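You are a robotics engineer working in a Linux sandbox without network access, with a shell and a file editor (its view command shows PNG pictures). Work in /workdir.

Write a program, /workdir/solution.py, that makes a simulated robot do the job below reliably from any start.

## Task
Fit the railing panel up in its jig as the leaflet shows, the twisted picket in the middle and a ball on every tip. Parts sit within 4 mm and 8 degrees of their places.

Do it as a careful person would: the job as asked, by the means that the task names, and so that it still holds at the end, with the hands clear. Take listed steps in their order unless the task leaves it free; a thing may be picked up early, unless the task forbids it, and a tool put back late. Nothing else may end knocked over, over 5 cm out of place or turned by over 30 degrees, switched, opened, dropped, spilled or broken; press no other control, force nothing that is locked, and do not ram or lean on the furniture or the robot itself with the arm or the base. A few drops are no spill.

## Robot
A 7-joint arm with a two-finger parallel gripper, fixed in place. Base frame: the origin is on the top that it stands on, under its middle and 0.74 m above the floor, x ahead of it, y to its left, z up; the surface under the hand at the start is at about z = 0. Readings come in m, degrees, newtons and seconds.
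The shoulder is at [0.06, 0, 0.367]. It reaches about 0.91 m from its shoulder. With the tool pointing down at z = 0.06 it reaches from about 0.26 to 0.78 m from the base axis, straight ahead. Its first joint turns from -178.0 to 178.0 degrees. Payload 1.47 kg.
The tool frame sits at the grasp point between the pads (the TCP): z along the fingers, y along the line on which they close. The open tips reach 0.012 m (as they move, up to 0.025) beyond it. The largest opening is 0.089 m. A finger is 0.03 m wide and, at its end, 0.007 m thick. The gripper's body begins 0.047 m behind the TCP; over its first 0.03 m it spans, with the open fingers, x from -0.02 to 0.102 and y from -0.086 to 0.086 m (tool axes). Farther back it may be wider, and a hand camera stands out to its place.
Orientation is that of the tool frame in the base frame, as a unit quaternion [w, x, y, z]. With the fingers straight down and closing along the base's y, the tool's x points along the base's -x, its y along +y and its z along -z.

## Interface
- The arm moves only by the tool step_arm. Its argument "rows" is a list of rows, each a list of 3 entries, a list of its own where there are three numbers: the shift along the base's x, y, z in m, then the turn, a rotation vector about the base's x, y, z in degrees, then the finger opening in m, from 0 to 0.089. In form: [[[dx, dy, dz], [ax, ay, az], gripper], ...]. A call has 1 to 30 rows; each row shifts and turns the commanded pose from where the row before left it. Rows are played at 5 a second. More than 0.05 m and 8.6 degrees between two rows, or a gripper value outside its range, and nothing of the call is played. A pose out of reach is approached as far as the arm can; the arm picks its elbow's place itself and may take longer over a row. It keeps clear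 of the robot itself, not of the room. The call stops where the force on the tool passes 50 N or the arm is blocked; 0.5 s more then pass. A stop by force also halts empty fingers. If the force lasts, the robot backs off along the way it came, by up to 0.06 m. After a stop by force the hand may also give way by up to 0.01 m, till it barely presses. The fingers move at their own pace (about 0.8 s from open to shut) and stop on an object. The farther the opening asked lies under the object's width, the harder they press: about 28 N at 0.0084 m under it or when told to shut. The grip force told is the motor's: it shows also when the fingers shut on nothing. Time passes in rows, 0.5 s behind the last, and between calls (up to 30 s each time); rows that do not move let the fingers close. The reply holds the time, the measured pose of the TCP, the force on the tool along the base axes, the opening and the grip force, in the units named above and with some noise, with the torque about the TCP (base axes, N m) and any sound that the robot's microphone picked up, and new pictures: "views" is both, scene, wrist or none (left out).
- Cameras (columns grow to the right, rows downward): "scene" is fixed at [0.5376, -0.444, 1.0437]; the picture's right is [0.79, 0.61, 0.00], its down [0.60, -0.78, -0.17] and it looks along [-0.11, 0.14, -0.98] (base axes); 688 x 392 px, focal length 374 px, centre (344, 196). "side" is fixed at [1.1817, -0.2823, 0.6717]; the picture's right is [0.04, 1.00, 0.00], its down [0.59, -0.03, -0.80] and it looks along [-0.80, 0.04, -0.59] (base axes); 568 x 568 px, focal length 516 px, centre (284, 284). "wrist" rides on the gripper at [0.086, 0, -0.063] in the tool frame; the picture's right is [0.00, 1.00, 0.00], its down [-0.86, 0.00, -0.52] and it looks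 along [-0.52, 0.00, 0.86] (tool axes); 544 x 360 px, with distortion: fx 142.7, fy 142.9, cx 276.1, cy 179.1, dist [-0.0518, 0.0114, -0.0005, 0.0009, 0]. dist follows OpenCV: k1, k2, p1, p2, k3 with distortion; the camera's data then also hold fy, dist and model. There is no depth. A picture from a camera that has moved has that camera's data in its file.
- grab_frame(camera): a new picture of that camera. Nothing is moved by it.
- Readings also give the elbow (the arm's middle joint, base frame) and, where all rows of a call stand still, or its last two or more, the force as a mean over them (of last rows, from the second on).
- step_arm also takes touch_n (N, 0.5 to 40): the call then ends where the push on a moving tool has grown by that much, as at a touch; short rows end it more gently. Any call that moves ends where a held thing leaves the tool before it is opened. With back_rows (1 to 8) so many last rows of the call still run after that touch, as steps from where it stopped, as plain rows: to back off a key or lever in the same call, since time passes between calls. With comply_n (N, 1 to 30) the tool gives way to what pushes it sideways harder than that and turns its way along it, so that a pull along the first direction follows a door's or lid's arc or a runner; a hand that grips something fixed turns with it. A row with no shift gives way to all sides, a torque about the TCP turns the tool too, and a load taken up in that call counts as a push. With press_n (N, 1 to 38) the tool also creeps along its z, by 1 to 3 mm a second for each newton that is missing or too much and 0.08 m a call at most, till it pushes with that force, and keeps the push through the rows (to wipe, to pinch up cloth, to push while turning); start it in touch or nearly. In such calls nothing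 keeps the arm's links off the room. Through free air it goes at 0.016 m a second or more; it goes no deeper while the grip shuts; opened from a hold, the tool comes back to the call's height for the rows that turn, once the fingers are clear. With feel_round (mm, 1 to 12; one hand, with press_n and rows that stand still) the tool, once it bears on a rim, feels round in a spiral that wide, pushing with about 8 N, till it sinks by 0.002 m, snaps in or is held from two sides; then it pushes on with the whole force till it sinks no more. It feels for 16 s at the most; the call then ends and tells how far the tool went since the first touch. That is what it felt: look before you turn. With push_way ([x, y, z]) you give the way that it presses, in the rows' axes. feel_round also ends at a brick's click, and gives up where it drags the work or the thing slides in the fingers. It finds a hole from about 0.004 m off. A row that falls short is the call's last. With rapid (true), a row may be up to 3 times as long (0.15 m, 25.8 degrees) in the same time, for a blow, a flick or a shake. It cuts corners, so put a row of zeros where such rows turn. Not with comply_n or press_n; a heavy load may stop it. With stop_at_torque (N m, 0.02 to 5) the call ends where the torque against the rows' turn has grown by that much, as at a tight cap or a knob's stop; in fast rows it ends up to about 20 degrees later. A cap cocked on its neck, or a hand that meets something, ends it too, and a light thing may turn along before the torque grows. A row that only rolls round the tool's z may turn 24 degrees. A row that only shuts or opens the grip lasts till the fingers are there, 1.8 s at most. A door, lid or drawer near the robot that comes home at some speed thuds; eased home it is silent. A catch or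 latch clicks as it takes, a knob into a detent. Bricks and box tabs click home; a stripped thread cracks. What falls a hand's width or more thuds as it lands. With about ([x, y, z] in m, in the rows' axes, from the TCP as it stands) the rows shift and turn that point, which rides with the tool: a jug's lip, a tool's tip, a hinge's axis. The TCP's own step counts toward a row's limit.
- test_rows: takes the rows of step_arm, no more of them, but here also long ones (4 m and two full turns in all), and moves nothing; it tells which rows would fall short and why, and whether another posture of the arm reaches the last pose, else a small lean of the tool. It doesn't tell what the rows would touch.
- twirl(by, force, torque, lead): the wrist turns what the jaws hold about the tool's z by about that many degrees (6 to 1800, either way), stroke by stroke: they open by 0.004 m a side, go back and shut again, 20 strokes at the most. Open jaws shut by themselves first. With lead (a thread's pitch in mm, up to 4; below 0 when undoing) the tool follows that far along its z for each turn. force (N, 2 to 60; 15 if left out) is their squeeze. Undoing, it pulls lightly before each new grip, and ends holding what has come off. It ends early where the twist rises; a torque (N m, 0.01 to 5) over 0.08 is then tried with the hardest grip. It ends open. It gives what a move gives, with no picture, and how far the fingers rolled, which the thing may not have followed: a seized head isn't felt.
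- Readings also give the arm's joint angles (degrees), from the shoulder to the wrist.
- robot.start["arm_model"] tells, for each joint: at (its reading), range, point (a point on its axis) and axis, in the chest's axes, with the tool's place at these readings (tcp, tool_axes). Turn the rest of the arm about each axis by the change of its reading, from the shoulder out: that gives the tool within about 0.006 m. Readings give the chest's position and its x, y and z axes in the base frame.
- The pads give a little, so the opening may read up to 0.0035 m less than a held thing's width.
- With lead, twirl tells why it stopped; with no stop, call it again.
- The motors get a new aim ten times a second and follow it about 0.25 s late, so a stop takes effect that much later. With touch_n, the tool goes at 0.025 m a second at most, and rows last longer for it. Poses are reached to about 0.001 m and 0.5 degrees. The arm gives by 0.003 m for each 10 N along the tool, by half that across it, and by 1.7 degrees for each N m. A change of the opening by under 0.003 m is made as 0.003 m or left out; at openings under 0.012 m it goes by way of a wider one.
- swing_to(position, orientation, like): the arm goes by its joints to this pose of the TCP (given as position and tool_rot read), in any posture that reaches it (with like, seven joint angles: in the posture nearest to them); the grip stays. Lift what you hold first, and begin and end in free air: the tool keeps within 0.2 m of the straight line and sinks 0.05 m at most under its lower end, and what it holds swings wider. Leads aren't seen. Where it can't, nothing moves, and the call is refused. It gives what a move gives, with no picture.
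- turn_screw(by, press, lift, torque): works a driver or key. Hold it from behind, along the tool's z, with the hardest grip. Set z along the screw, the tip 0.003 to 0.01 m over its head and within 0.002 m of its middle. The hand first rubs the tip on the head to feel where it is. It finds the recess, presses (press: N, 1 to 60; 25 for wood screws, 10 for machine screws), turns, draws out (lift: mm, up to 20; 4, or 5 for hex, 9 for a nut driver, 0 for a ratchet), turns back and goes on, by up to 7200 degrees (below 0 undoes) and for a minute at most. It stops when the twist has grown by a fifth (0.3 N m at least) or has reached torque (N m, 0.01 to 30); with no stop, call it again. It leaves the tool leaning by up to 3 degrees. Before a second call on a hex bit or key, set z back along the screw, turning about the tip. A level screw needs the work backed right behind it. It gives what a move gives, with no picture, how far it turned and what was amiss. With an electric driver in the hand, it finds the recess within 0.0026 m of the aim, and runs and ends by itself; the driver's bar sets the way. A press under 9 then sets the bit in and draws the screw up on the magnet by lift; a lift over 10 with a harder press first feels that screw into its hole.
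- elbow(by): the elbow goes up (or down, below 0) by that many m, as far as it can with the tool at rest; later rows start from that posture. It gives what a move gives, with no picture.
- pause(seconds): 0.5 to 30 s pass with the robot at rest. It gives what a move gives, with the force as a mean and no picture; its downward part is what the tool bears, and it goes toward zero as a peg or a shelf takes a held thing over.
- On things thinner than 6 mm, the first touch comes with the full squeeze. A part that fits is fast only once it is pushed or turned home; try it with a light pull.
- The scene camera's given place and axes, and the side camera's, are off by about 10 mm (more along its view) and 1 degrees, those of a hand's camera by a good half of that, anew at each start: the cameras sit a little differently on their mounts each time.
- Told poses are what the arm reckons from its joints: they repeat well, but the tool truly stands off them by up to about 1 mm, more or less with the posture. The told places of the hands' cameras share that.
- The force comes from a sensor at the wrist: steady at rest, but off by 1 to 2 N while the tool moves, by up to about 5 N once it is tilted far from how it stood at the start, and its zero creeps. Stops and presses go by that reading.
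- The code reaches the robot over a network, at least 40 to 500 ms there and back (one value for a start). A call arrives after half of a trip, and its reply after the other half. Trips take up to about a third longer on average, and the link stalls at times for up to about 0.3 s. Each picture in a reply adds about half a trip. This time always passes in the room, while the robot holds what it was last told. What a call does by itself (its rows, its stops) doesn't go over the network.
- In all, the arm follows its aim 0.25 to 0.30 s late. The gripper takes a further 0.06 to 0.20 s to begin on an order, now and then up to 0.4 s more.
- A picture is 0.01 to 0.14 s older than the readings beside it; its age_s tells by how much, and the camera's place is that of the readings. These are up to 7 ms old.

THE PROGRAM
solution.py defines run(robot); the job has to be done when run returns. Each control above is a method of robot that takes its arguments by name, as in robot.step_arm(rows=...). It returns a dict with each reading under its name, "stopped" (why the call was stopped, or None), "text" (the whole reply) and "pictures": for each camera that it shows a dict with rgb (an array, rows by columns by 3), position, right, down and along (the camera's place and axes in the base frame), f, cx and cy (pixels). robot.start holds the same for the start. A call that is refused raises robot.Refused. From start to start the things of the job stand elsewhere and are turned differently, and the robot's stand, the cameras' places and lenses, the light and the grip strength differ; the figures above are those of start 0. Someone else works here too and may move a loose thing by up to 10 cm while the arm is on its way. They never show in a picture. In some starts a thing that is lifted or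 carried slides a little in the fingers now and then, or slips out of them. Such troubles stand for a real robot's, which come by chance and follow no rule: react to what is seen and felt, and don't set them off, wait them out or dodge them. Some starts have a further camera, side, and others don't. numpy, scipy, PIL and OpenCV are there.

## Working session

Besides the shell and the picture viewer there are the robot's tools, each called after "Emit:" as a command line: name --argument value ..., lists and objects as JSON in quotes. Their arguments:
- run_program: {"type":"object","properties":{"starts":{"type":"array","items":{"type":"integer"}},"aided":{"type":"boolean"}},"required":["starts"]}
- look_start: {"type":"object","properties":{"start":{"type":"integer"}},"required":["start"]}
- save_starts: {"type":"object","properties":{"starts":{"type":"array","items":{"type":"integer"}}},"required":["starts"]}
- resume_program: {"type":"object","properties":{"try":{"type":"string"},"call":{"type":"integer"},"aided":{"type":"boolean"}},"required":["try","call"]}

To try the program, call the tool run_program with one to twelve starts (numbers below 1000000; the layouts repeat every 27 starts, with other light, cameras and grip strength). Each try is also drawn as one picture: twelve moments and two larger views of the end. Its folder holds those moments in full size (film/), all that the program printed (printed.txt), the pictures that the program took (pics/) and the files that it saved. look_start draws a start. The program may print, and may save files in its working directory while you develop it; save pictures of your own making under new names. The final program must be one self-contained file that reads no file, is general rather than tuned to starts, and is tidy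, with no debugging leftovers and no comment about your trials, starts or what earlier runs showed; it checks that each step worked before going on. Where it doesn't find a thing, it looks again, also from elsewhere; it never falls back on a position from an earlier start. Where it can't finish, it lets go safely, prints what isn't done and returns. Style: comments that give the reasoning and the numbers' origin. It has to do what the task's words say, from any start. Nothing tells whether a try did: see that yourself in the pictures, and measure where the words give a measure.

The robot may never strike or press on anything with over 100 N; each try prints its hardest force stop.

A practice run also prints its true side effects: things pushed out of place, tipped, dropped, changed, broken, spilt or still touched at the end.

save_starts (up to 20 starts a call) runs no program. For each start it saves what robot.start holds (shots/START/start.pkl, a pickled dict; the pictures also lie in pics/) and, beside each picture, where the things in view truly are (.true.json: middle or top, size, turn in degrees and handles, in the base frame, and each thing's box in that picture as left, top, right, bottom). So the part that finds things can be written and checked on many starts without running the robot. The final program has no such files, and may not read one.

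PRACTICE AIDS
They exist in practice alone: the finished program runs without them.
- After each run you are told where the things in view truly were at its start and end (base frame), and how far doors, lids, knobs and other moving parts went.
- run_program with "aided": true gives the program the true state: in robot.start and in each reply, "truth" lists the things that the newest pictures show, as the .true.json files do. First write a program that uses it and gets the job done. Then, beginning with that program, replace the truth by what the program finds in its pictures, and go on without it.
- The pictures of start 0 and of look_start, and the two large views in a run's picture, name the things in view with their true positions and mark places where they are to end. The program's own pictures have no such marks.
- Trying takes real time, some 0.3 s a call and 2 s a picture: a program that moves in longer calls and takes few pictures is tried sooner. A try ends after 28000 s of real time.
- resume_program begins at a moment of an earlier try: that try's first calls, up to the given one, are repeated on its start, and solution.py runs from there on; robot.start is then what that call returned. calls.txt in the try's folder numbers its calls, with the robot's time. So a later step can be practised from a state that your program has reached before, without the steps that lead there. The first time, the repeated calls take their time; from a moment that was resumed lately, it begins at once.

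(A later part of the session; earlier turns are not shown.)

```bash
cd /workdir; cat dev/src/20_arm.py dev/src/30_vision.py
```

```text
# --------------------------------------------------------------------------------------------
# Moving
# --------------------------------------------------------------------------------------------

def tip_reach(opening):
    """How far the finger tips lie beyond the TCP: 24.5 mm shut, 12 mm wide open."""
    return 0.0245 - 1.58 * opening ** 2


def between(start, goal, step, pace):
    """Poses from start to goal, both included, at most `step` m and `pace` degrees apart."""
    shift, spin = goal.p - start.p, rotvec(goal.R @ start.R.T)
    count = int(np.ceil(max(np.linalg.norm(shift) / step, np.linalg.norm(spin) / pace, 1e-6)))
    return [Pose(start.p + t * shift, turn(spin, t) @ start.R) for t in np.linspace(0, 1, count + 1)]


class Arm:
    """Moves in absolute poses: short ways by rows, long ways by the joints.

    Over long rows the robot lets its elbow drift sideways, as far as the wall. So the posture at the
    end of every long move is worked out here, with the elbow up.
    """

    # How firmly each joint is kept at its first guess: the third turns the elbow, the fifth the forearm.
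    STIFFNESS = np.array([0, 0, 2e-3, 0, 1e-4, 0, 0])

    def __init__(self, robot):
        self.robot = robot
        self.read(robot.start)
        self.aim = self.first_pose = self.pose
        self.opening = min(self.width, 0.089)
        model = robot.start["arm_model"]
        self.joints = list(zip(np.add(robot.start["chest position"], model["point"]),
                               unit(np.array(model["axis"])), model["at"]))
        self.least, self.most = np.array(model["range"]).T
        # The elbow is straight at 23 degrees; 34 leave 3 mm of reach. Bent farther than this, elbow and
        # wrist bring the hand close to the arm. Near the last joint's stop, rows swing the elbow out.
        self.least[3:], self.most[3:] = (34, -130, -65, -170), (168, 130, 150, 170)

    def read(self, reply):
        w, x, y, z = reply["tool_rot"]
        self.reply = reply
        self.pose = Pose(reply["position"], Rotation.from_quat([x, y, z, w]).as_matrix())
        self.angles, self.width = np.array(reply["joint angles"]), reply["grip_width"]

    @property
    def holds(self):
        """The jaws have stopped well short of the opening asked."""
        return self.width > self.opening + 0.003

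    def chain(self, postures):
        """For rows of joint angles: a point on each joint's axis, those axes, the TCP and the tool's axes."""
        p, R, points, axes = np.zeros((len(postures), 3)), np.eye(3), [], []
        for (point, axis, first), angles in zip(self.joints, postures.T):
            points.append(p + R @ point)
            R = R @ turn(axis, angles[:, None] - first)
            axes.append(R @ axis)
            p = points[-1] - R @ point
        return np.stack(points, 1), np.stack(axes, 1), p + R @ self.first_pose.p, R @ self.first_pose.R

    def postures(self, poses, like=None):
        """Joint angles for each pose, near `like` or else with the elbow up. Out of reach, the elbow is straight."""
        tcp, tool = np.array([pose.p for pose in poses]), np.array([pose.R for pose in poses])
        if like is None:  # Face the wrist, 0.27 m behind the TCP, and bend as for work on the table.
            azimuth = heading((tcp - 0.27 * tool[:, :, 2]).T)
            like = np.tile([0.0, 20, 0, 110, 0, 45, 0], (len(poses), 1))
            like[:, 0], like[:, 6] = azimuth, wrap(azimuth - heading(tool[:, :, 1].T) - 90)
        angles = np.broadcast_to(like, (len(poses), 7)).copy()
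        for _ in range(25):  # Damped Newton steps, in which 0.3 m count as much as a radian.
            points, axes, p, R = self.chain(angles)
            slopes = np.dstack([np.cross(axes, p[:, None] - points) / 0.3, axes])
            miss = np.hstack([np.degrees(tcp - p) / 0.3, rotvec(tool @ R.transpose(0, 2, 1))])
            step = np.linalg.solve(slopes @ slopes.transpose(0, 2, 1) + np.diag(self.STIFFNESS + 1e-3),
                                   slopes @ miss[..., None] - (self.STIFFNESS * (angles - like))[..., None])[..., 0]
            angles += step / np.maximum(np.abs(step).max(1, keepdims=True) / 20, 1)
            angles[:, 3] = np.maximum(angles[:, 3], 25)
            if np.abs(step).max() < 0.3:
                break
        angles[np.abs(miss).max(1) > 1, 3] = 23
        angles[:, 6] = wrap(angles[:, 6])
        return angles

    def leeway(self, postures):
        """How many degrees each posture is from the nearest end of a joint's range."""
        return np.minimum(postures - self.least, self.most - postures).min(1)

    def drawn_in(self, pose, like=None):
        """The pose, moved towards the base as far as it takes to be well within reach."""
        poses = [pose.moved(-k * unit(pose.p * [1, 1, 0])) for k in np.arange(0, 0.2, 0.004)]
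        return poses[np.argmax(self.postures(poses, like)[:, 3] > self.least[3] + 7)]

    def go(self, *goals, step=0.035, pace=8.0, rest=0, views="none", **options):
        """Pass through the poses, then stand for `rest` rows. Returns why it stopped, or None."""
        rows = []
        for goal in goals:
            poses, self.aim = between(self.aim, goal, step, pace), goal
            rows += [[(b.p - a.p).tolist(), rotvec(b.R @ a.R.T).tolist(), self.opening]
                     for a, b in zip(poses, poses[1:])]
        rows += [[[0, 0, 0], [0, 0, 0], self.opening]] * rest
        while rows:
            batch, rows = rows[:30], rows[30:]
            self.read(self.robot.step_arm(rows=batch, views="none" if rows else views, **options))
            stopped = self.reply["stopped"] or next((key for key in self.reply if "out of reach" in key), None)
            if stopped:
                self.aim = self.pose
                return stopped
        return None

    def travel(self, *goals, **options):
        """A move through free air: any stop is a mishap."""
        stopped = self.go(*goals, **options)
        if stopped:
            raise Mishap(stopped)

    def rise(self, z, **options):
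        """Go up to that height, and in towards the base if the reach calls for it."""
        self.travel(self.drawn_in(self.aim.at(max(z, self.aim.p[2])), self.angles), **options)

    def swing(self, goal, posture=None, stride=45):
        """Go by the joints, all in step; in strides, so that the robot has no other way to choose."""
        posture = self.postures([goal])[0] if posture is None else posture
        way = np.linspace(self.angles, posture, 2 + int(np.abs(posture - self.angles)[:6].max() / stride))[1:]
        for pose, like in zip([*map(Pose, *self.chain(way)[2:])][:-1] + [goal], way):
            x, y, z, w = Rotation.from_matrix(pose.R).as_quat()
            try:
                self.read(self.robot.swing_to(position=pose.p.tolist(), orientation=[w, x, y, z], like=like.tolist()))
            except self.robot.Refused as refusal:
                raise Mishap(refusal) from None
            self.aim = self.pose if self.reply["stopped"] else pose
            if self.reply["stopped"]:
                raise Mishap(self.reply["stopped"])

    def follow(self, poses):
        """Go by the joints through poses that lie close together."""
        for pose in poses:
            self.swing(pose, self.postures([pose], self.angles)[0])

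    def settle(self, goal):
        """Reach a pose closely: the joints stick by up to 1 mm, so aim off by what is missing."""
        self.travel(goal, rest=2)
        for _ in range(3):
            miss, skew = (goal.p - self.pose.p) * [1, 1, 0], goal.R @ self.pose.R.T
            if np.linalg.norm(miss) < 0.5 * MM and np.linalg.norm(rotvec(skew)) < 0.4:
                break
            self.travel(Pose(self.aim.p + miss, skew @ self.aim.R), rest=2)

    def feel(self, shift, force, step=2 * MM, **options):
        """Shift the tool until it meets that force. Returns True if it did."""
        return bool(self.go(self.aim.moved(shift), step=step, touch_n=force, **options))

    def twist(self, point, degrees):
        """Turn about the vertical through a point of the tool, pushing down with 3 N. Returns True if it jams."""
        rows = [[[0, 0, 0], [0, 0, 2 * int(np.sign(degrees))], self.opening]] * int(abs(degrees) / 2)
        jam = {"stop_at_torque": 0.06} if degrees > 0 else {}
        self.read(self.robot.step_arm(rows=rows, about=(self.pose.R @ point * [1, 1, 0]).tolist(),
                                      press_n=3, push_way=[0, 0, -1], **jam))
        self.aim = self.pose
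        return bool(self.reply["stopped"])

    def jaws(self, opening, **options):
        self.opening = float(np.clip(opening, 0, 0.089))
        self.go(rest=4, **options)


# --------------------------------------------------------------------------------------------
# Seeing
# --------------------------------------------------------------------------------------------

def ramp(x, zero, one):
    return np.clip((x - zero) / (one - zero), 0, 1)


def blur(image, sigma):
    return cv2.GaussianBlur(image.astype(np.float32), (0, 0), sigma)


def sample(image, uv, how=cv2.INTER_LINEAR):
    """The image at pixel places given as an array of rows by columns by 2."""
    return cv2.remap(image, uv.astype(np.float32), None, how)


def told_pose(picture):
    axes = np.array([picture["right"], picture["down"], picture["along"]]).T
    return Pose(picture["position"], Rotation.from_matrix(axes).as_matrix())


class Picture:
    """A picture of any camera, taken at its word."""

    def __init__(self, picture):
        self.data = picture
        self.rgb = blur(picture["rgb"], 0.6)
        self.clear = np.ones(self.rgb.shape[:2], np.float32)

    @property
    def camera(self):
        return told_pose(self.data)

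    def pixels(self, points):
        """Points in the camera's frame to pixels."""
        data = self.data
        k1, k2, p1, p2, _ = data.get("dist", [0] * 5)
        depth = np.maximum(points[..., 2], 1e-3)
        x, y = np.clip(points[..., 0] / depth, -3, 3), np.clip(points[..., 1] / depth, -3, 3)
        r2 = x * x + y * y
        k = 1 + k1 * r2 + k2 * r2 * r2
        x, y = x * k + 2 * p1 * x * y + p2 * (r2 + 2 * x * x), y * k + p1 * (r2 + 2 * y * y) + 2 * p2 * x * y
        return np.stack([data["f"] * x + data["cx"], data.get("fy", data["f"]) * y + data["cy"]], -1)

    def project(self, points):
        return self.pixels(self.camera.inv()(points))


class Eye:
    """What is known about the hand's camera: where it sits, and the colour it gives the wood."""

    def __init__(self, tool, picture):
        self.told = self.mount = tool.inv() @ told_pose(picture)
        self.wood = None


class View(Picture):
    """A picture of the hand's camera."""

    def __init__(self, eye, picture, position, opening):
        super().__init__(picture)
        self.eye = eye
        # The camera's axes are told with one more digit than the tool's.
        self.tool = Pose(position, told_pose(picture).R @ eye.told.R.T)
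        # The lens smears beyond 55 degrees off its axis, and the hand hides the foot of the picture.
        self.clear[:5] = self.clear[305:] = self.clear[:, :85] = self.clear[:, 467:] = 0
        inner, tip = opening / 2, tip_reach(opening)
        for side in (-1, 1):
            for box in (((-0.015, 0.015), (inner + 0.001, inner + 0.011), (-0.03, tip)),
                        ((-0.016, 0.016), (inner + 0.003, inner + 0.018), (-0.04, tip - 0.018)),
                        ((-0.016, 0.016), (inner * 0.6 + 0.007, inner + 0.03), (-0.07, tip - 0.042))):
                corners = np.array(list(product(*box))) * [1, side, 1]
                uv = self.pixels(eye.mount.inv()(corners))
                cv2.fillConvexPoly(self.clear, cv2.convexHull(uv.round().astype(np.int32)), 0)

    @property
    def camera(self):
        return self.tool @ self.eye.mount

    def shows(self, point):
        return sample(self.clear, self.project(point)[None, None])[0, 0] > 0.99

    def clear_of(self, things):
        """The clear pixels, less those that the things cover."""
        clear = self.clear.copy()
        for thing in things:
            for points in SURFACES[thing.kind.name]:
                cv2.fillConvexPoly(clear, cv2.convexHull(self.project(thing.pose(points)).round().astype(np.int32)), 0)
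        return cv2.erode(clear, np.ones((3, 3)))

    @cached_property
    def contrast(self):
        """Brightness and tint against the wood's. Shadows leave no mark in the tint."""
        q = self.rgb / self.eye.wood
        return np.dstack([q.mean(2), 1.5 * (q[..., 2] - q[..., 0])]).astype(np.float32)

    @cached_property
    def colours(self):
        """For each colour, how much each pixel looks like it (0 to 1).

        The hue, log(blue / red) against the wood's, hardly changes with the lighting: gold -0.8,
        brown racks -0.15, wood 0, floor, paper and silver 0.4, steel 0.6 and the jig 1.4.
        """
        q = self.rgb / self.eye.wood
        hue = np.log((q[..., 2] + 0.03) / (q[..., 0] + 0.03))
        light = q[..., 1]
        # The hand shades the table, so brightness is taken against that of the wood nearby.
        wooden = (np.abs(hue) < 0.1) & (light > 0.4)
        light = light * (blur(wooden, 12) + 0.02) / (blur(wooden * light, 12) + 0.02)
        black = ramp(light, 0.55, 0.4) * ramp(hue, -0.3, -0.1) * ramp(hue, 1.0, 0.8)
        grey = ramp(hue, 0.1, 0.25) * ramp(hue, 1.1, 0.9)
        # The racks differ from the table more in log(green / red): by -0.08, against 0.02 for its grain.
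        brown = ramp(np.log((q[..., 1] + 0.03) / (q[..., 0] + 0.03)), -0.035, -0.06)
        colours = {
            "wood": ramp(np.abs(hue), 0.17, 0.1) * ramp(light, 0.5, 0.65) * (1 - brown),
            "brown": brown,
            "gold": ramp(hue, -0.2, -0.45),
            "silver": ramp(hue, 0.05, 0.2) * ramp(hue, 1.1, 0.9) * ramp(light, 0.3, 0.5),
            "steel": ramp(hue, 0.2, 0.45) * ramp(hue, 1.1, 0.9) * ramp(light, 1.1, 0.9),
            "iron": np.maximum(ramp(light, 0.8, 0.6) * ramp(hue, -0.14, -0.04) * ramp(hue, 1.0, 0.8),
                               grey * ramp(light, 1.2, 1.0)),
            "black": black,
            "blue": ramp(hue, 0.5, 1.0),
        }
        colours = {name: image.astype(np.float32) for name, image in colours.items()}
        # Where the jig's blue fades into the wood, a thin line has the hue of silver.
        colours["silver"] = cv2.morphologyEx(colours["silver"], cv2.MORPH_OPEN, np.ones((3, 3)))
        # The twist's bright glints lie between its dark flanks.
        closed = cv2.morphologyEx(colours["iron"], cv2.MORPH_CLOSE, np.ones((7, 7)))
        colours["iron"] = np.maximum(colours["iron"], closed * grey.astype(np.float32))
        return colours


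def outline(part, eye):
    """Points along the outline of one solid as seen from `eye`, with their tangents."""
    shape, middle, half = part
    eye = eye - middle
    lines = []

    def straight(centre, axis):
        count = max(2, min(25, int(half[axis] / 0.002)))
        along = np.linspace(-1, 1, count) * (half[axis] - min(0.002, 0.6 * half[axis]))
        lines.append((centre + along[:, None] * np.eye(3)[axis], np.tile(np.eye(3)[axis], (count, 1))))

    angles = np.linspace(0, 2 * np.pi, 36, endpoint=False)[:, None]
    if shape == "ball":
        towards, k = unit(eye), half[0] / np.linalg.norm(eye)
        a = unit(np.cross(towards, [0.1, 0.2, 1]))
        b = np.cross(towards, a)
        ring = a * np.cos(angles) + b * np.sin(angles)
        lines.append((half[0] * (k * towards + np.sqrt(1 - k * k) * ring), np.cross(towards, ring)))
    elif shape == "rod":
        ring = EX * np.cos(angles) + EY * np.sin(angles)
        facing = ring @ eye > half[0]
        for end in (-1, 1):
            rim = ring[facing != (end * eye[2] > half[2])]
            lines.append((half[0] * rim + end * half[2] * EZ, np.cross(EZ, rim)))
            if facing.any():
                aside = end * np.degrees(np.arccos(half[0] / np.hypot(*eye[:2])))
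                straight(half[0] * turn(EZ, heading(eye) + aside) @ EX, 2)
    else:
        for axis, first, second in product(range(3), (-1, 1), (-1, 1)):
            corner = np.roll([0, first, second], axis)
            faces_seen = np.sum(corner * eye > half)
            if (corner[2] == 1 and eye[2] > 0) if shape == "hole" else faces_seen == 1:
                straight(corner * half, axis)
    if not lines:
        return np.zeros((0, 3)), np.zeros((0, 3))
    return middle + np.vstack([p for p, _ in lines]), np.vstack([t for _, t in lines])


def in_line(part, eye, points):
    """Which of the sight lines from `eye` through the points meet the solid."""
    start, way = (eye - part.middle) / part.half, (points - eye) / part.half + 1e-12
    near, far = np.zeros(len(points)), np.full(len(points), np.inf)
    round_axes = {"rod": 2, "ball": 3}.get(part.shape, 0)
    if round_axes:
        s, w = start[:round_axes], way[:, :round_axes]
        a, b = np.sum(w * w, 1), w @ s
        root = np.sqrt(np.maximum(b * b - a * (s @ s - 1), 0))
        near, far = np.maximum(near, (-b - root) / a), (-b + root) / a
    for axis in range(round_axes, 3):
        t = (np.array([[-1], [1]]) - start[axis]) / way[:, axis]
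        near, far = np.maximum(near, t.min(0)), np.minimum(far, t.max(0))
    return near < far


def silhouette(view, kind, seen, others=()):
    """The part's outline in a view: points in its own frame, pixels and outward normals.

    `seen` is its pose in the camera's frame. Stretches in line with other things are left out.
    """
    eye = seen.inv().p
    found = []
    for part in kind.solids:
        points, tangents = outline(part, eye)
        uv = view.pixels(seen(points))
        along = unit(view.pixels(seen(points + 1e-4 * tangents)) - uv + 1e-9)
        normals = along[:, ::-1] * [-1, 1]
        outward = np.sign(np.sum((uv - view.pixels(seen(part.middle))) * normals, 1) + 1e-9)
        normals *= outward[:, None] * (-1 if part.shape == "hole" else 1)
        keep = seen(points)[:, 2] > 0.02
        for other in kind.solids:
            if other is not part and "hole" not in (other.shape, part.shape):
                keep &= ~in_line(other, eye, points)
        found.append(np.hstack([points, uv, normals])[keep])
    found = np.vstack(found)
    for thing in others:
        camera = thing.pose.inv() @ view.camera
        for other in thing.kind.solids:
            found = found[~in_line(other, camera.p, (camera @ seen)(found[:, :3]))]
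    if len(found):
        found = found[sample(view.clear, (found[:, 3:5] + 2 * found[:, 5:])[None])[0] > 0.99]
    return found[:, :3], found[:, 3:5], found[:, 5:]


def edges(view, colour, uv, normals, reach):
    """Search along each normal for the step from that colour to another: offsets and weights."""
    steps = np.arange(-reach - 2, reach + 2.01, 0.5)
    at = uv[:, None] + steps[:, None] * normals[:, None]
    along = normals[:, None, ::-1] * [-1, 1]
    # Silver is about as bright as the wood, so there the step in colour counts as well.
    image = np.dstack([view.contrast, 0.25 * view.colours[colour]]) if colour == "silver" else view.contrast
    profile = sum(sample(image, at + k * along, cv2.INTER_CUBIC) for k in (-1, 0, 1)) / 3
    slope = np.linalg.norm(gaussian_filter1d(profile, 1.0, axis=1, order=1), axis=2) * 2
    # Shiny parts mirror the wood at their rim, so the inside is judged 2 and 4 px in.
    inside = np.maximum(*(sample(view.colours[colour], at - k * normals[:, None]) for k in (2, 4)))
    change = np.clip(inside - sample(view.colours[colour], at + 2 * normals[:, None]), 0, 1)[:, 4:-4]
    before, here, after = slope[:, 3:-5], slope[:, 4:-4], slope[:, 5:-3]
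    steps = steps[4:-4]
    # 0.08 per pixel is the slope of a clear edge; the wood's grain gives about 0.02.
    weight = np.minimum(here / 0.08, 1) * (0.15 + 0.85 * change) * ((here >= before) & (here > after))
    pick = np.arange(len(uv)), np.argmax(weight * np.sqrt(here) * np.exp(-(steps / reach) ** 2), 1)
    bend = np.minimum(before[pick] - 2 * here[pick] + after[pick], -1e-9)
    offsets = steps[pick[1]] + 0.5 * np.clip(0.5 * (before[pick] - after[pick]) / bend, -1, 1)
    return offsets, weight[pick]


def adjust(views, kind, place, spread, reaches, others=()):
    """Fit parameters so that a part's outline meets the edges in the views.

    place(x, view) is the part's pose in that camera's frame; spread[i] is how far x[i] is expected
    to lie from 0. Returns x and the share of the outline that has a fitting edge within a pixel.
    """
    spread = np.asarray(spread, float)
    free = np.flatnonzero(spread)
    x, swell, support = np.zeros(len(spread)), 0.0, 0.0
    for reach in reaches:
        rows, agreed = [], []
        for view in views:
            points, uv, normals = silhouette(view, kind, place(x, view), others)
            if len(points) < 4:
                continue
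            offsets, weights = edges(view, kind.colour, uv, normals, reach)
            slopes = [np.sum((view.pixels(place(x + 0.01 * spread * (np.arange(len(x)) == i), view)(points))
                              - uv) * normals, 1) / 0.01 for i in free]
            # A last unknown: blur shrinks a small round thing by up to a pixel, which would read as distance.
            slopes.append(np.full(len(points), float(kind in FITTINGS)))
            agreed.append((np.abs(offsets - swell) < 1) * np.minimum(2 * weights, 1))
            # Neighbours along an edge err together: a view counts as 20 readings good to 0.3 px.
            rows.append(np.column_stack(slopes + [offsets, weights * min(1, 20 / len(points)) / 0.3 ** 2]))
        if not rows:
            break
        rows = np.vstack(rows)
        J, offsets, weights = rows[:, :-2], rows[:, -2], rows[:, -1]
        step, so_far = np.zeros(len(free) + 1), np.append(x[free] / spread[free], 0)
        for scale in np.linspace(reach, max(0.5, reach / 4), 6):
            w = weights / (1 + ((offsets - J @ step) / scale) ** 2)
            step = np.linalg.solve(J.T @ (w[:, None] * J) + np.eye(len(step)), J.T @ (w * offsets) - so_far)
        x[free] += step[:-1] * spread[free]
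        swell = step[-1]
        # A glimpse of a few points proves nothing.
        support = sum(map(np.sum, agreed)) / max(sum(map(len, agreed)), 30)
    return x, support


def nudge(pose, x, pivot):
    """Shift a pose by x[:3] mm and turn it by x[3:] degrees, in the axes of `pivot` and about it."""
    return pivot @ Pose(x[:3] * MM, turn(x[3:6], 1)) @ pivot.inv() @ pose


def refine(views, thing, spread, reaches=(5, 3, 2, 1.5, 1.5), pivot=None, others=()):
    """A thing that stands still, fitted to views. By default it turns about its origin, in base axes."""
    pivot = pivot or Pose(thing.pose.p)
    x, support = adjust(views, thing.kind, lambda x, view: view.camera.inv() @ nudge(thing.pose, x, pivot),
                        spread, reaches, others)
    return Thing(thing.kind, nudge(thing.pose, x, pivot), support)


def refine_held(view, held, spread):
    """The same for a thing in the hand, its pose in the tool's frame. It moves in its own axes, about the TCP."""
    pivot = Pose(R=held.pose.R)
    x, support = adjust([view], held.kind, lambda x, view: view.eye.mount.inv() @ nudge(held.pose, x, pivot),
                        spread, (4, 3, 2, 1.5, 1.5))
    return Thing(held.kind, nudge(held.pose, x, pivot), support)


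def calibrate(views, jig):
    """Find the camera's true mount together with the jig, from views with the hand turned many ways.

    The told mount is off by some 6 mm and 0.6 degrees, far more than the holes forgive.
    """
    eye = views[0].eye

    def poses(x):
        return nudge(eye.mount, x[:6], Pose(eye.mount.p)), nudge(jig, x[6:], Pose(jig.p))

    def place(x, view):
        mount, plate = poses(x)
        return (view.tool @ mount).inv() @ plate

    x, support = adjust(views, JIG, place, [8, 8, 8, 1, 1, 1, 20, 20, 1, 0, 0, 3],
                        (20, 14, 10, 6, 4, 3, 2, 1.5, 1.5))
    eye.mount, jig = poses(x)
    return jig, support


def blue_plates(picture):
    """Blue patches on the table within reach, the most jig-like first: (misfit, pose)."""
    cell = 3 * MM
    line = np.arange(-0.9, 0.9, cell)
    grid = np.dstack([*np.meshgrid(line, line), np.full((len(line),) * 2, JIG_TOP)])
    blue = ((picture.rgb[..., 2] > 1.4 * picture.rgb[..., 0] + 4) * picture.clear).astype(np.float32)
    mask = (sample(blue, picture.project(grid)) > 0.5).astype(np.uint8)
    found = []
    for contour in cv2.findContours(mask, cv2.RETR_EXTERNAL, cv2.CHAIN_APPROX_NONE)[0]:
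        centre, sides, angle = cv2.minAreaRect(contour)
        centre, (width, length) = line[0] + cell * np.array(centre), np.sort(sides) * cell
        if width > 0.04 and length > 0.1 and 0.25 < np.hypot(*centre) < 0.8:
            # The plate's x is its long side, taken to point away from the robot.
            yaw = heading(centre) + wrap(angle + 90 * (sides[1] > sides[0]) - heading(centre), 180)
            found.append((abs(length - 0.36) + 4 * abs(width - 0.08), Pose([*centre, 0], turn(EZ, yaw))))
    return sorted(found, key=lambda item: item[0])


def wood_colour(view, jig):
    """The median of the warm pixels round the jig."""
    around = np.dstack([*np.meshgrid(np.linspace(-0.25, 0.25, 50), np.linspace(-0.12, 0.12, 30)),
                        np.zeros((30, 50))])
    rgb = sample(view.rgb, view.project(jig(around))).reshape(-1, 3)
    return np.median(rgb[rgb[:, 2] < 0.8 * rgb[:, 0]], 0)
```

```bash
cd /workdir; cat dev/src/35_find.py
```

```text
# --------------------------------------------------------------------------------------------
# Finding the loose parts
# --------------------------------------------------------------------------------------------

CELL = 2 * MM
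# Scores that a true part exceeds and a stain, a shadow or another part does not.
LEAST_SCORE = {TUBE: 0.5, FLAT: 0.5, POST: 0.5, PLAIN: 0.43, TWISTED: 0.43, SHOE: 0.75, LARGE: 0.72, SMALL: 0.75}


def smooth(image, inside):
    """The mean of a map over the cells whose offsets (u, v) in m satisfy `inside`."""
    line = np.arange(-90, 91) * CELL
    kernel = inside(*np.meshgrid(line, line)).astype(np.float32)
    rows, columns = (np.abs(k - 90).max() for k in np.nonzero(kernel))
    kernel = kernel[90 - rows:91 + rows, 90 - columns:91 + columns]
    return cv2.filter2D(image, -1, kernel / kernel.sum())


def ring(image, inner, outer):
    return smooth(image, lambda u, v: (np.hypot(u, v) >= inner) & (np.hypot(u, v) <= outer))


def stripe(image, direction, along, across):
    """The mean over the cells within those ranges, either way, along and across a heading."""
    def inside(u, v):
        c, s = np.cos(np.radians(direction)), np.sin(np.radians(direction))
        x, y = np.abs(c * u + s * v), np.abs(c * v - s * u)
        return (along[0] <= x) & (x <= along[1]) & (across[0] <= y) & (y <= across[1])
    return smooth(image, inside)


def distance_to(mask):
    """For each cell, how far it is to the nearest cell of the mask, in m."""
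    return np.minimum(cv2.distanceTransform((~mask).astype(np.uint8), cv2.DIST_L2, 5) * CELL, 1)


def peaks(score, least, apart, most):
    """Cells of the highest scores that lie that far apart, the best first."""
    score, found = score.copy(), []
    while len(found) < most and score.max() > least:
        row, column = np.unravel_index(np.argmax(score), score.shape)
        found.append((row, column))
        cv2.circle(score, (int(column), int(row)), int(apart / CELL), 0, -1)
    return found


def fill(views, thing):
    """How much more of a ball's colour lies 7 mm within its outline than 5 mm outside it."""
    # The collar of a standing ball mirrors the wood and is left out.
    kind, found = Kind("ball", thing.kind.colour, 0, thing.kind.solids[:1 if thing.upright else 2]), []
    for view in views:
        _, uv, normals = silhouette(view, kind, view.camera.inv() @ thing.pose)
        if len(uv):
            mm = normals * MM * view.data["f"] / np.linalg.norm(view.camera.p - thing.middle)
            inner, outer = (sample(view.colours[kind.colour], (uv + k * mm)[None])[0] for k in (-7, 5))
            found.extend(inner - outer)
    # A true fit reaches 0.95 standing, but only 0.8 with the collar.
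    return np.mean(found or [0]) / (0.95 if thing.upright else 0.8)


def refit(views, thing, others=(), reaches=(6, 4, 3, 2, 1.5, 1.5)):
    """A loose part fitted to views, moving only in the ways that its posture allows."""
    kind, on_end, pivot = thing.kind, thing.on_end, Pose(thing.middle, turn(EZ, heading(thing.axis)))
    if kind in FITTINGS:
        spread = [5, 5, 0.5, 0, 0, 0] if on_end else [5, 5, 0.5, 0, 5 * (kind is SHOE), 25]
        thing = refine(views, thing, spread, reaches, pivot, others)
        if kind is LARGE:  # Its rim mirrors the wood, which may leave little of an outline.
            thing.score = max(0.3 * thing.score + 0.7 * fill(views, thing), 0.9 * thing.score)
        return thing
    if on_end:
        return refine(views, thing, [4, 4, 1, 0.3, 0.3, 0], reaches, None, others)
    # What lies level on the table stays so; only a thing that lies on something may sink or slope.
    free = thing.points[:, 2].min() > MM or abs(thing.axis[2]) > 0.01
    rolls = kind in RAILS and (free or np.abs(thing.pose.R[2]).max() < 0.9999)
    thing = refine(views, thing, [8, 4, 2 * free, 2 * rolls, 2 * free, 3], reaches, pivot, others)
    thing.score *= thing.points[:, 2].min() > -0.003
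    return thing


def fit_small(views, kind, spot, others):
    """A shoe or ball near that spot, in whichever way it rests."""
    guesses = [resting(kind, spot, R) for R in rests(kind)]
    guesses += [resting(kind, spot + 0.007 * way, np.eye(3)) for way in (EX, -EX, EY, -EY)]
    # A fallen posture has more freedom to fit, so it has to win by a margin.
    return max((refit(views, guess, others, (4, 3, 2, 1.5, 1.5)) for guess in guesses),
               key=lambda thing: thing.score + 0.06 * thing.upright)


def fit_long(views, kind, middle, axis, floor, others):
    """A rail or a fallen bar: flat on the table under that line, along it or, a rail, rolled at the floor's height."""
    foot, level = middle * [1, 1, 0], unit(axis * [1, 1, 0])
    guesses = [laid_along(kind, foot, level), laid_along(kind, middle, axis)]
    guesses += [Thing(kind, guesses[0].pose.moved(JIG_TOP * EZ))]
    if kind in RAILS:
        guesses += [Thing(kind, laid_along(kind, foot, level, roll).pose.moved(floor * EZ)) for roll in (-37, 37, 90)]
    found = [refit(views, guess, others) for guess in guesses]
    # The plain posture has the least freedom to fit, so the others have to win by a margin.
    return max(found, key=lambda thing: thing.score + 0.08 * (thing is found[0]))


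def fit_closely(view, thing, others):
    """A thing that is roughly known, fitted to one close view."""
    if thing.kind in RAILS:  # One edge may be up on something, which does not show from afar.
        found = [refit([view], laid_along(thing.kind, thing.middle, thing.axis, roll), others)
                 for roll in (0, -18, 18, -37, 37, 90)]
        return max(found, key=lambda rail: rail.score + holes_match([view], rail) + 0.1 * (rail is found[0]))
    # A wide search may catch a neighbour's stronger edge, so it has to fit clearly better.
    near, wide = refit([view], thing, others, (2, 1.5, 1.5)), refit([view], thing, others)
    return wide if wide.score > near.score + 0.2 else near


def other_posture(view, thing, others):
    """The best fit of a shoe or ball that rests in another way than it seemed to."""
    foot, guesses = Pose(thing.middle).at(thing.points[:, 2].min()).p, []
    for guess in (resting(thing.kind, foot, R) for R in rests(thing.kind) if R[:, 2] @ thing.axis < 0.5):
        # On the same sight line lies either its sphere or, as the collar looks much the same, its bulk.
        for seen, own in ((thing.middle, guess.middle), (thing.bulk, guess.bulk)):
            ray = seen - view.camera.p
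            guesses.append(Thing(thing.kind, guess.pose.moved(seen - own + ray * (own[2] - seen[2]) / ray[2])))
    return max((refit([view], guess, others) for guess in guesses), key=lambda found: found.score)


def holes_match(views, rail):
    """A rail that was pushed along its length still fits its outline, but not its holes."""
    holes = Kind("holes", rail.kind.colour, 0, rail.kind.solids[1:])
    return refine(views, Thing(holes, rail.pose), [1, 1, 0, 0, 0, 0], (2, 1.5)).score


def is_in_place(view, thing, others):
    """Whether a view shows a part of the panel where it belongs."""
    if thing.kind is SHOE:  # Its outline is lost against the tube, but its flange is only 0.5 to 0.7 as bright.
        flange, tube = (sample(view.contrast[..., 0], view.project(thing.pose(
            [list(product((-x, x), (-0.004, 0, 0.004), [z]))]))).mean() for x, z in ((0.0115, 0.01), (0.023, 0)))
        return flange < 0.82 * tube
    lean = 0.7 * (thing.kind in BARS)  # A bar leans a little until the rail is on.
    seen = refine([view], thing, [1.5, 1.5, 1, lean, lean, 0], (3, 2, 1.5), others=others)
    # An empty place scores up to 0.25, or 0.4 with a rail or bar askew over it; one in place scores 0.5 or more.
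    return (seen.score > (0.38 if thing.kind in FITTINGS else 0.45)
            and np.linalg.norm(seen.middle - thing.middle) < 0.0035)


def perched(views, thing, others):
    """A part that has not gone down: a bar on the tube beside its hole, or another on top of the tips; or None."""
    if thing.kind is TUBE:  # It is found like any loose rail.
        return None
    if thing.kind in BARS:
        poses = [thing.pose @ Pose([x, 0, TUBE_TOP - JIG_TOP]) for x in (-0.015, -0.008, 0.008, 0.015)]
        spread = [2, 3, 0.5, 0.3, 0.3, 0]
    else:
        poses, spread = [thing.pose.at(TIP + height) for height in (-0.007, -0.002, 0.003)], [2, 2, 2, 3, 3, 0]
    seen = max((refine(views, Thing(thing.kind, pose), spread, others=others) for pose in poses),
               key=lambda found: found.score)
    return seen if seen.score > 0.45 else None


def twistedness(views, bar):
    """The twisted picket is lighter than the plain ones, and its ridges make it flicker every 18 mm along."""
    z, found = np.linspace(-0.05, 0.05, 50), []
    for view in views:
        across = np.outer([-0.003, 0, 0.003], unit(np.cross(EZ, view.camera.p - bar.middle)))
        strip = sample(view.contrast[..., 0], view.project(bar.middle + z[:, None, None] * EZ + across))
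        found.append(strip.mean() * np.abs(np.hanning(50) * np.exp(2j * np.pi * z / 0.018) @ strip).mean())
    return np.mean(found)


def select(found, wanted, known):
    """The best set of found things within reach, at most wanted[kind] of each and no two in one place.

    One place may fit two kinds, as the tube does a raised flat rail: so each thing has the first pick in turn.
    """
    found = [thing for thing in sorted(found, key=lambda thing: -thing.score)
             if thing.score > LEAST_SCORE[thing.kind] and np.hypot(*thing.middle[:2]) < 0.9
             and not any(other.meets(thing.middle) for other in known)]

    def clash(a, b):  # One right over the other is the same thing, seen at two heights.
        return a.meets(b.middle) or b.meets(a.middle) or np.linalg.norm((a.middle - b.middle)[:2]) < 0.01

    def led_by(first):
        chosen = []
        for thing in (first, *found):
            if (sum(alike(other.kind) is alike(thing.kind) for other in chosen) < wanted[alike(thing.kind)]
                    and not any(clash(other, thing) for other in chosen)):
                chosen.append(thing)
        return chosen

    # By the squares, two doubtful things do not outweigh one that is sure.
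    return max(map(led_by, found), key=lambda chosen: sum(thing.score ** 2 for thing in chosen), default=[])


class Survey:
    """The table as several views agree on it, on a grid in the jig's frame.

    A place at the right height looks the same from everywhere; at a wrong height the views differ.
    """

    CORNER, FAR_CORNER = np.array([-0.44, -0.34]), np.array([0.58, 0.46])  # all that is in reach

    def __init__(self, views, jig):
        self.views, self.jig = views, jig
        u, v = np.meshgrid(*(np.arange(*ends, CELL) for ends in zip(self.CORNER, self.FAR_CORNER)))
        self.grid = jig(np.dstack([u, v, 0 * u]))
        wood, seen = self.layers("wood", 0)
        self.bare = (wood * seen).max(0)

    def cells(self, points):
        """The column and row of the cell under each point."""
        cells = np.round((self.jig.inv()(points)[..., :2] - self.CORNER) / CELL).astype(np.int32)
        return np.clip(cells, 0, np.array(self.bare.shape[::-1], np.int32) - 1)

    def under(self, maps, points):
        """The values of a map, or of a stack of maps, under the points."""
        columns, rows = np.moveaxis(self.cells(points), -1, 0)
        return maps[..., rows, columns]

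    def heights(self, things):
        """A map of how high those things rise."""
        heights = np.zeros_like(self.bare)
        parts = [thing.pose(points) for thing in things for points in SURFACES[thing.kind.name]]
        for points in sorted(parts, key=lambda points: points[:, 2].max()):
            cv2.fillConvexPoly(heights, cv2.convexHull(self.cells(points)), points[:, 2].max())
        return heights

    def clutter(self, things):
        """A map of how high all else may rise: what is not bare wood, the higher the wider it is."""
        # Shadows and outlines reach 12 mm round a known thing.
        other = (self.bare < 0.5) & (distance_to(self.heights(things) > 0) > 0.012)
        other[:, :3] = other[:, -3:] = True  # Nothing is to be laid beyond the ends of the grid.
        across = self.jig.inv()(self.grid)[..., 1]
        # To the jig's right the table ends, and nothing stands there.
        heights = np.minimum(1.5 * distance_to(~other), np.where(across < -0.2, 0.02, 0.27))
        # To its left the leaflet's easel rises by 2 in 1 to 0.27 m, and its sides are sheer.
        # Parts of the print look like wood, so it is known by being mostly something else.
        wide = distance_to(ring(other.astype(np.float32), 0, 0.04) > 0.8) < 0.03
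        depth = np.cumsum(wide & (across > 0.08), 0) * CELL
        easel = cv2.dilate(np.minimum(2 * depth + 0.02, 0.27) * wide * (depth > 0), np.ones((1, 41)))
        return np.maximum(heights * (heights > 0.005), easel)

    def racks(self, things):
        """A map of the brown racks' blocks, 12 mm high at least. Even beside a part, no shadow has their colour."""
        brown = (self.agreed("brown", 0.01, things) > 0.6).astype(np.uint8)
        return 0.012 * cv2.morphologyEx(brown, cv2.MORPH_OPEN, np.ones((7, 7)))  # The strip between them is low.

    def layers(self, colour, z, others=()):
        """For each view, that colour at that height over each cell, and whether the view shows it."""
        places = [view.project(self.grid + z * EZ).astype(np.float32) for view in self.views]
        others = [other for other in others if other.kind is not JIG]
        return (np.array([sample(view.colours[colour], uv) for view, uv in zip(self.views, places)]),
                np.array([sample(view.clear_of(others), uv) for view, uv in zip(self.views, places)]))

    def agreed(self, colour, z, others):
        values, seen = self.layers(colour, z, others)
        return (values * seen).sum(0) / np.maximum(seen.sum(0), 1.5)

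    def nearest_views(self, point):
        showing = [view for view in self.views if view.shows(point)]
        return sorted(showing, key=lambda view: np.linalg.norm(view.camera.p - point))[:4]

    def still_there(self, thing, things):
        """A thing that was found before, with a score that is 0 if it has gone."""
        others = [other for other in things if other is not thing and other.kind is not JIG]
        seen = refit(self.nearest_views(thing.middle), thing, others, (2, 1.5, 1.5))
        # Having been there counts for it.
        thing.score = (seen.score + 0.08) * (np.linalg.norm(seen.middle - thing.middle) < 0.004)
        return thing

    def fittings(self, kind, others):
        """Shoes or balls: spots of their colour and size that hide the wood and have it round them."""
        radius = kind.width / 2
        layers = [self.agreed(kind.colour, z, others) for z in (max(kind.solids[0].middle[2], 0.018), radius)]
        spot = np.maximum(*(ring(layer, 0, 0.7 * radius) - 1.5 * ring(layer, radius + 0.008, radius + 0.016)
                            for layer in layers))
        known = self.heights(others)
        around = ring(np.maximum(self.bare, known > 0), radius + 0.006, radius + 0.014)
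        score = spot * (1 - 0.5 * ring(self.bare, 0, 0.006)) * ramp(around, 0.1, 0.7) * (known < 0.01)
        # The jig is searched apart, or its white lettering would crowd out a silver ball on the table.
        cells = peaks(score * (known == 0), 0.25, 0.028, 5) + peaks(score * (known > 0), 0.25, 0.028, 3)
        spots = [self.grid[cell] + known[cell] * EZ for cell in cells]
        others = [other for other in others if other.kind is not JIG]
        return [fit_small(self.nearest_views(spot), kind, spot, others) for spot in spots
                if len(self.nearest_views(spot)) > 1]

    def on_rail(self, kind, rail, others):
        """Balls that have come to rest on top of the flat rail in the panel."""
        others = [other for other in others if other.kind in FITTINGS]
        layer = self.agreed(kind.colour, FLAT_TOP + kind.solids[0].middle[2], others)
        score = ring(layer, 0, 0.35 * kind.width) * (self.heights([rail]) > 0)
        spots = [self.grid[cell] + FLAT_TOP * EZ for cell in peaks(score, 0.4, 0.028, 2)]
        return [fit_small(self.nearest_views(spot), kind, spot, others) for spot in spots]

    def long_parts(self, kinds, others):
        """Rails or fallen bars: stripes of their colour, unlike what lies beside and beyond them.

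        It is sought on the table; at all heights, as one end may rest on something; and narrow, as if on edge.
        """
        length, width = max(kinds[0].solids[0].half), min(kind.width for kind in kinds)
        levels = np.arange(0.01, 0.06, 0.008)
        layers = np.array([self.agreed(kinds[0].colour, z, others) for z in levels])
        lines = []
        for colour, half in ((layers[0], width / 2), (layers.max(0) ** 2, width / 2), (layers[2], 0.005)):
            best, direction, most = np.zeros_like(colour), np.zeros_like(colour), len(lines) + 3
            for angle in range(0, 180, 3):
                score = (stripe(colour, angle, (0, length), (0, 0.8 * half))
                         - 0.5 * stripe(colour, angle, (0, length), (half + 0.008, half + 0.014))
                         - 0.3 * stripe(colour, angle, (length + 0.004, length + 0.02), (0, half)))
                direction[score > best] = angle + heading(self.jig.R[:, 0])
                best = np.maximum(best, score)
            for cell in peaks(best, 0.35, 0.02, 40):
                offsets = [turn(EZ, -along) @ (self.grid[cell] - middle) for middle, along in lines[most - 3:]]
                if len(lines) < most and all(abs(u) > length or abs(v) > 0.022 for u, v, _ in offsets):
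                    lines.append((self.grid[cell], direction[cell]))
        found, known, others = [], self.heights(others), [other for other in others if other.kind is not JIG]
        for middle, along in lines:
            axis = turn(EZ, along) @ EX
            section = self.under(layers, middle + np.linspace(-0.9, 0.9, 40)[:, None] * length * axis)
            slopes = [np.linspace(*ends, 40).round().astype(int) for ends in product(range(len(levels)), repeat=2)]
            z = levels[max(slopes, key=lambda slope: section[slope, range(40)].sum())]
            middle, axis = middle + z.mean() * EZ, unit(1.8 * length * axis + (z[-1] - z[0]) * EZ)
            views, floor = self.nearest_views(middle), min(self.under(known, middle), JIG_TOP)
            if len(views) > 1:
                found += [fit_long(views, kind, middle, axis, floor, others) for kind in kinds]
        for thing in found:  # It cannot lie within something else.
            thing.score *= np.mean(thing.line(15)[:, 2] > self.under(known, thing.line(15)) + 0.001)
        return found

    def standing_bars(self, middle, others):
        """Bars that stand round `middle`: spots with iron over them at every height, in every view that shows it."""
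        iron, seen, shared = 0, 0, 0
        for z in np.arange(0.05, 0.18, 0.02):
            values, shown = self.layers("iron", z)
            iron, seen, shared = iron + values * shown, seen + shown, shared + shown.min(0)
        each = (iron + 0.7) / (seen + 1)
        score = (each.min(0) + each.mean(0)) / 2
        score = (ring(score, 0, 0.004) - ring(score, 0.016, 0.024)) * (self.heights(others) == 0)
        score *= (shared > 1.5) & (np.linalg.norm(self.grid - middle, axis=2) < 0.2)
        poses = [Pose(self.grid[cell], self.jig.R).at(middle[2] + 0.09) for cell in peaks(score, 0.17, 0.025, 8)]
        # The two sorts of picket have much the same outline; they are told apart afterwards.
        return [refit(self.views, Thing(kind, pose), [Thing(POST, other) for other in poses if other is not pose])
                for pose in poses for kind in (POST, PLAIN)]
```

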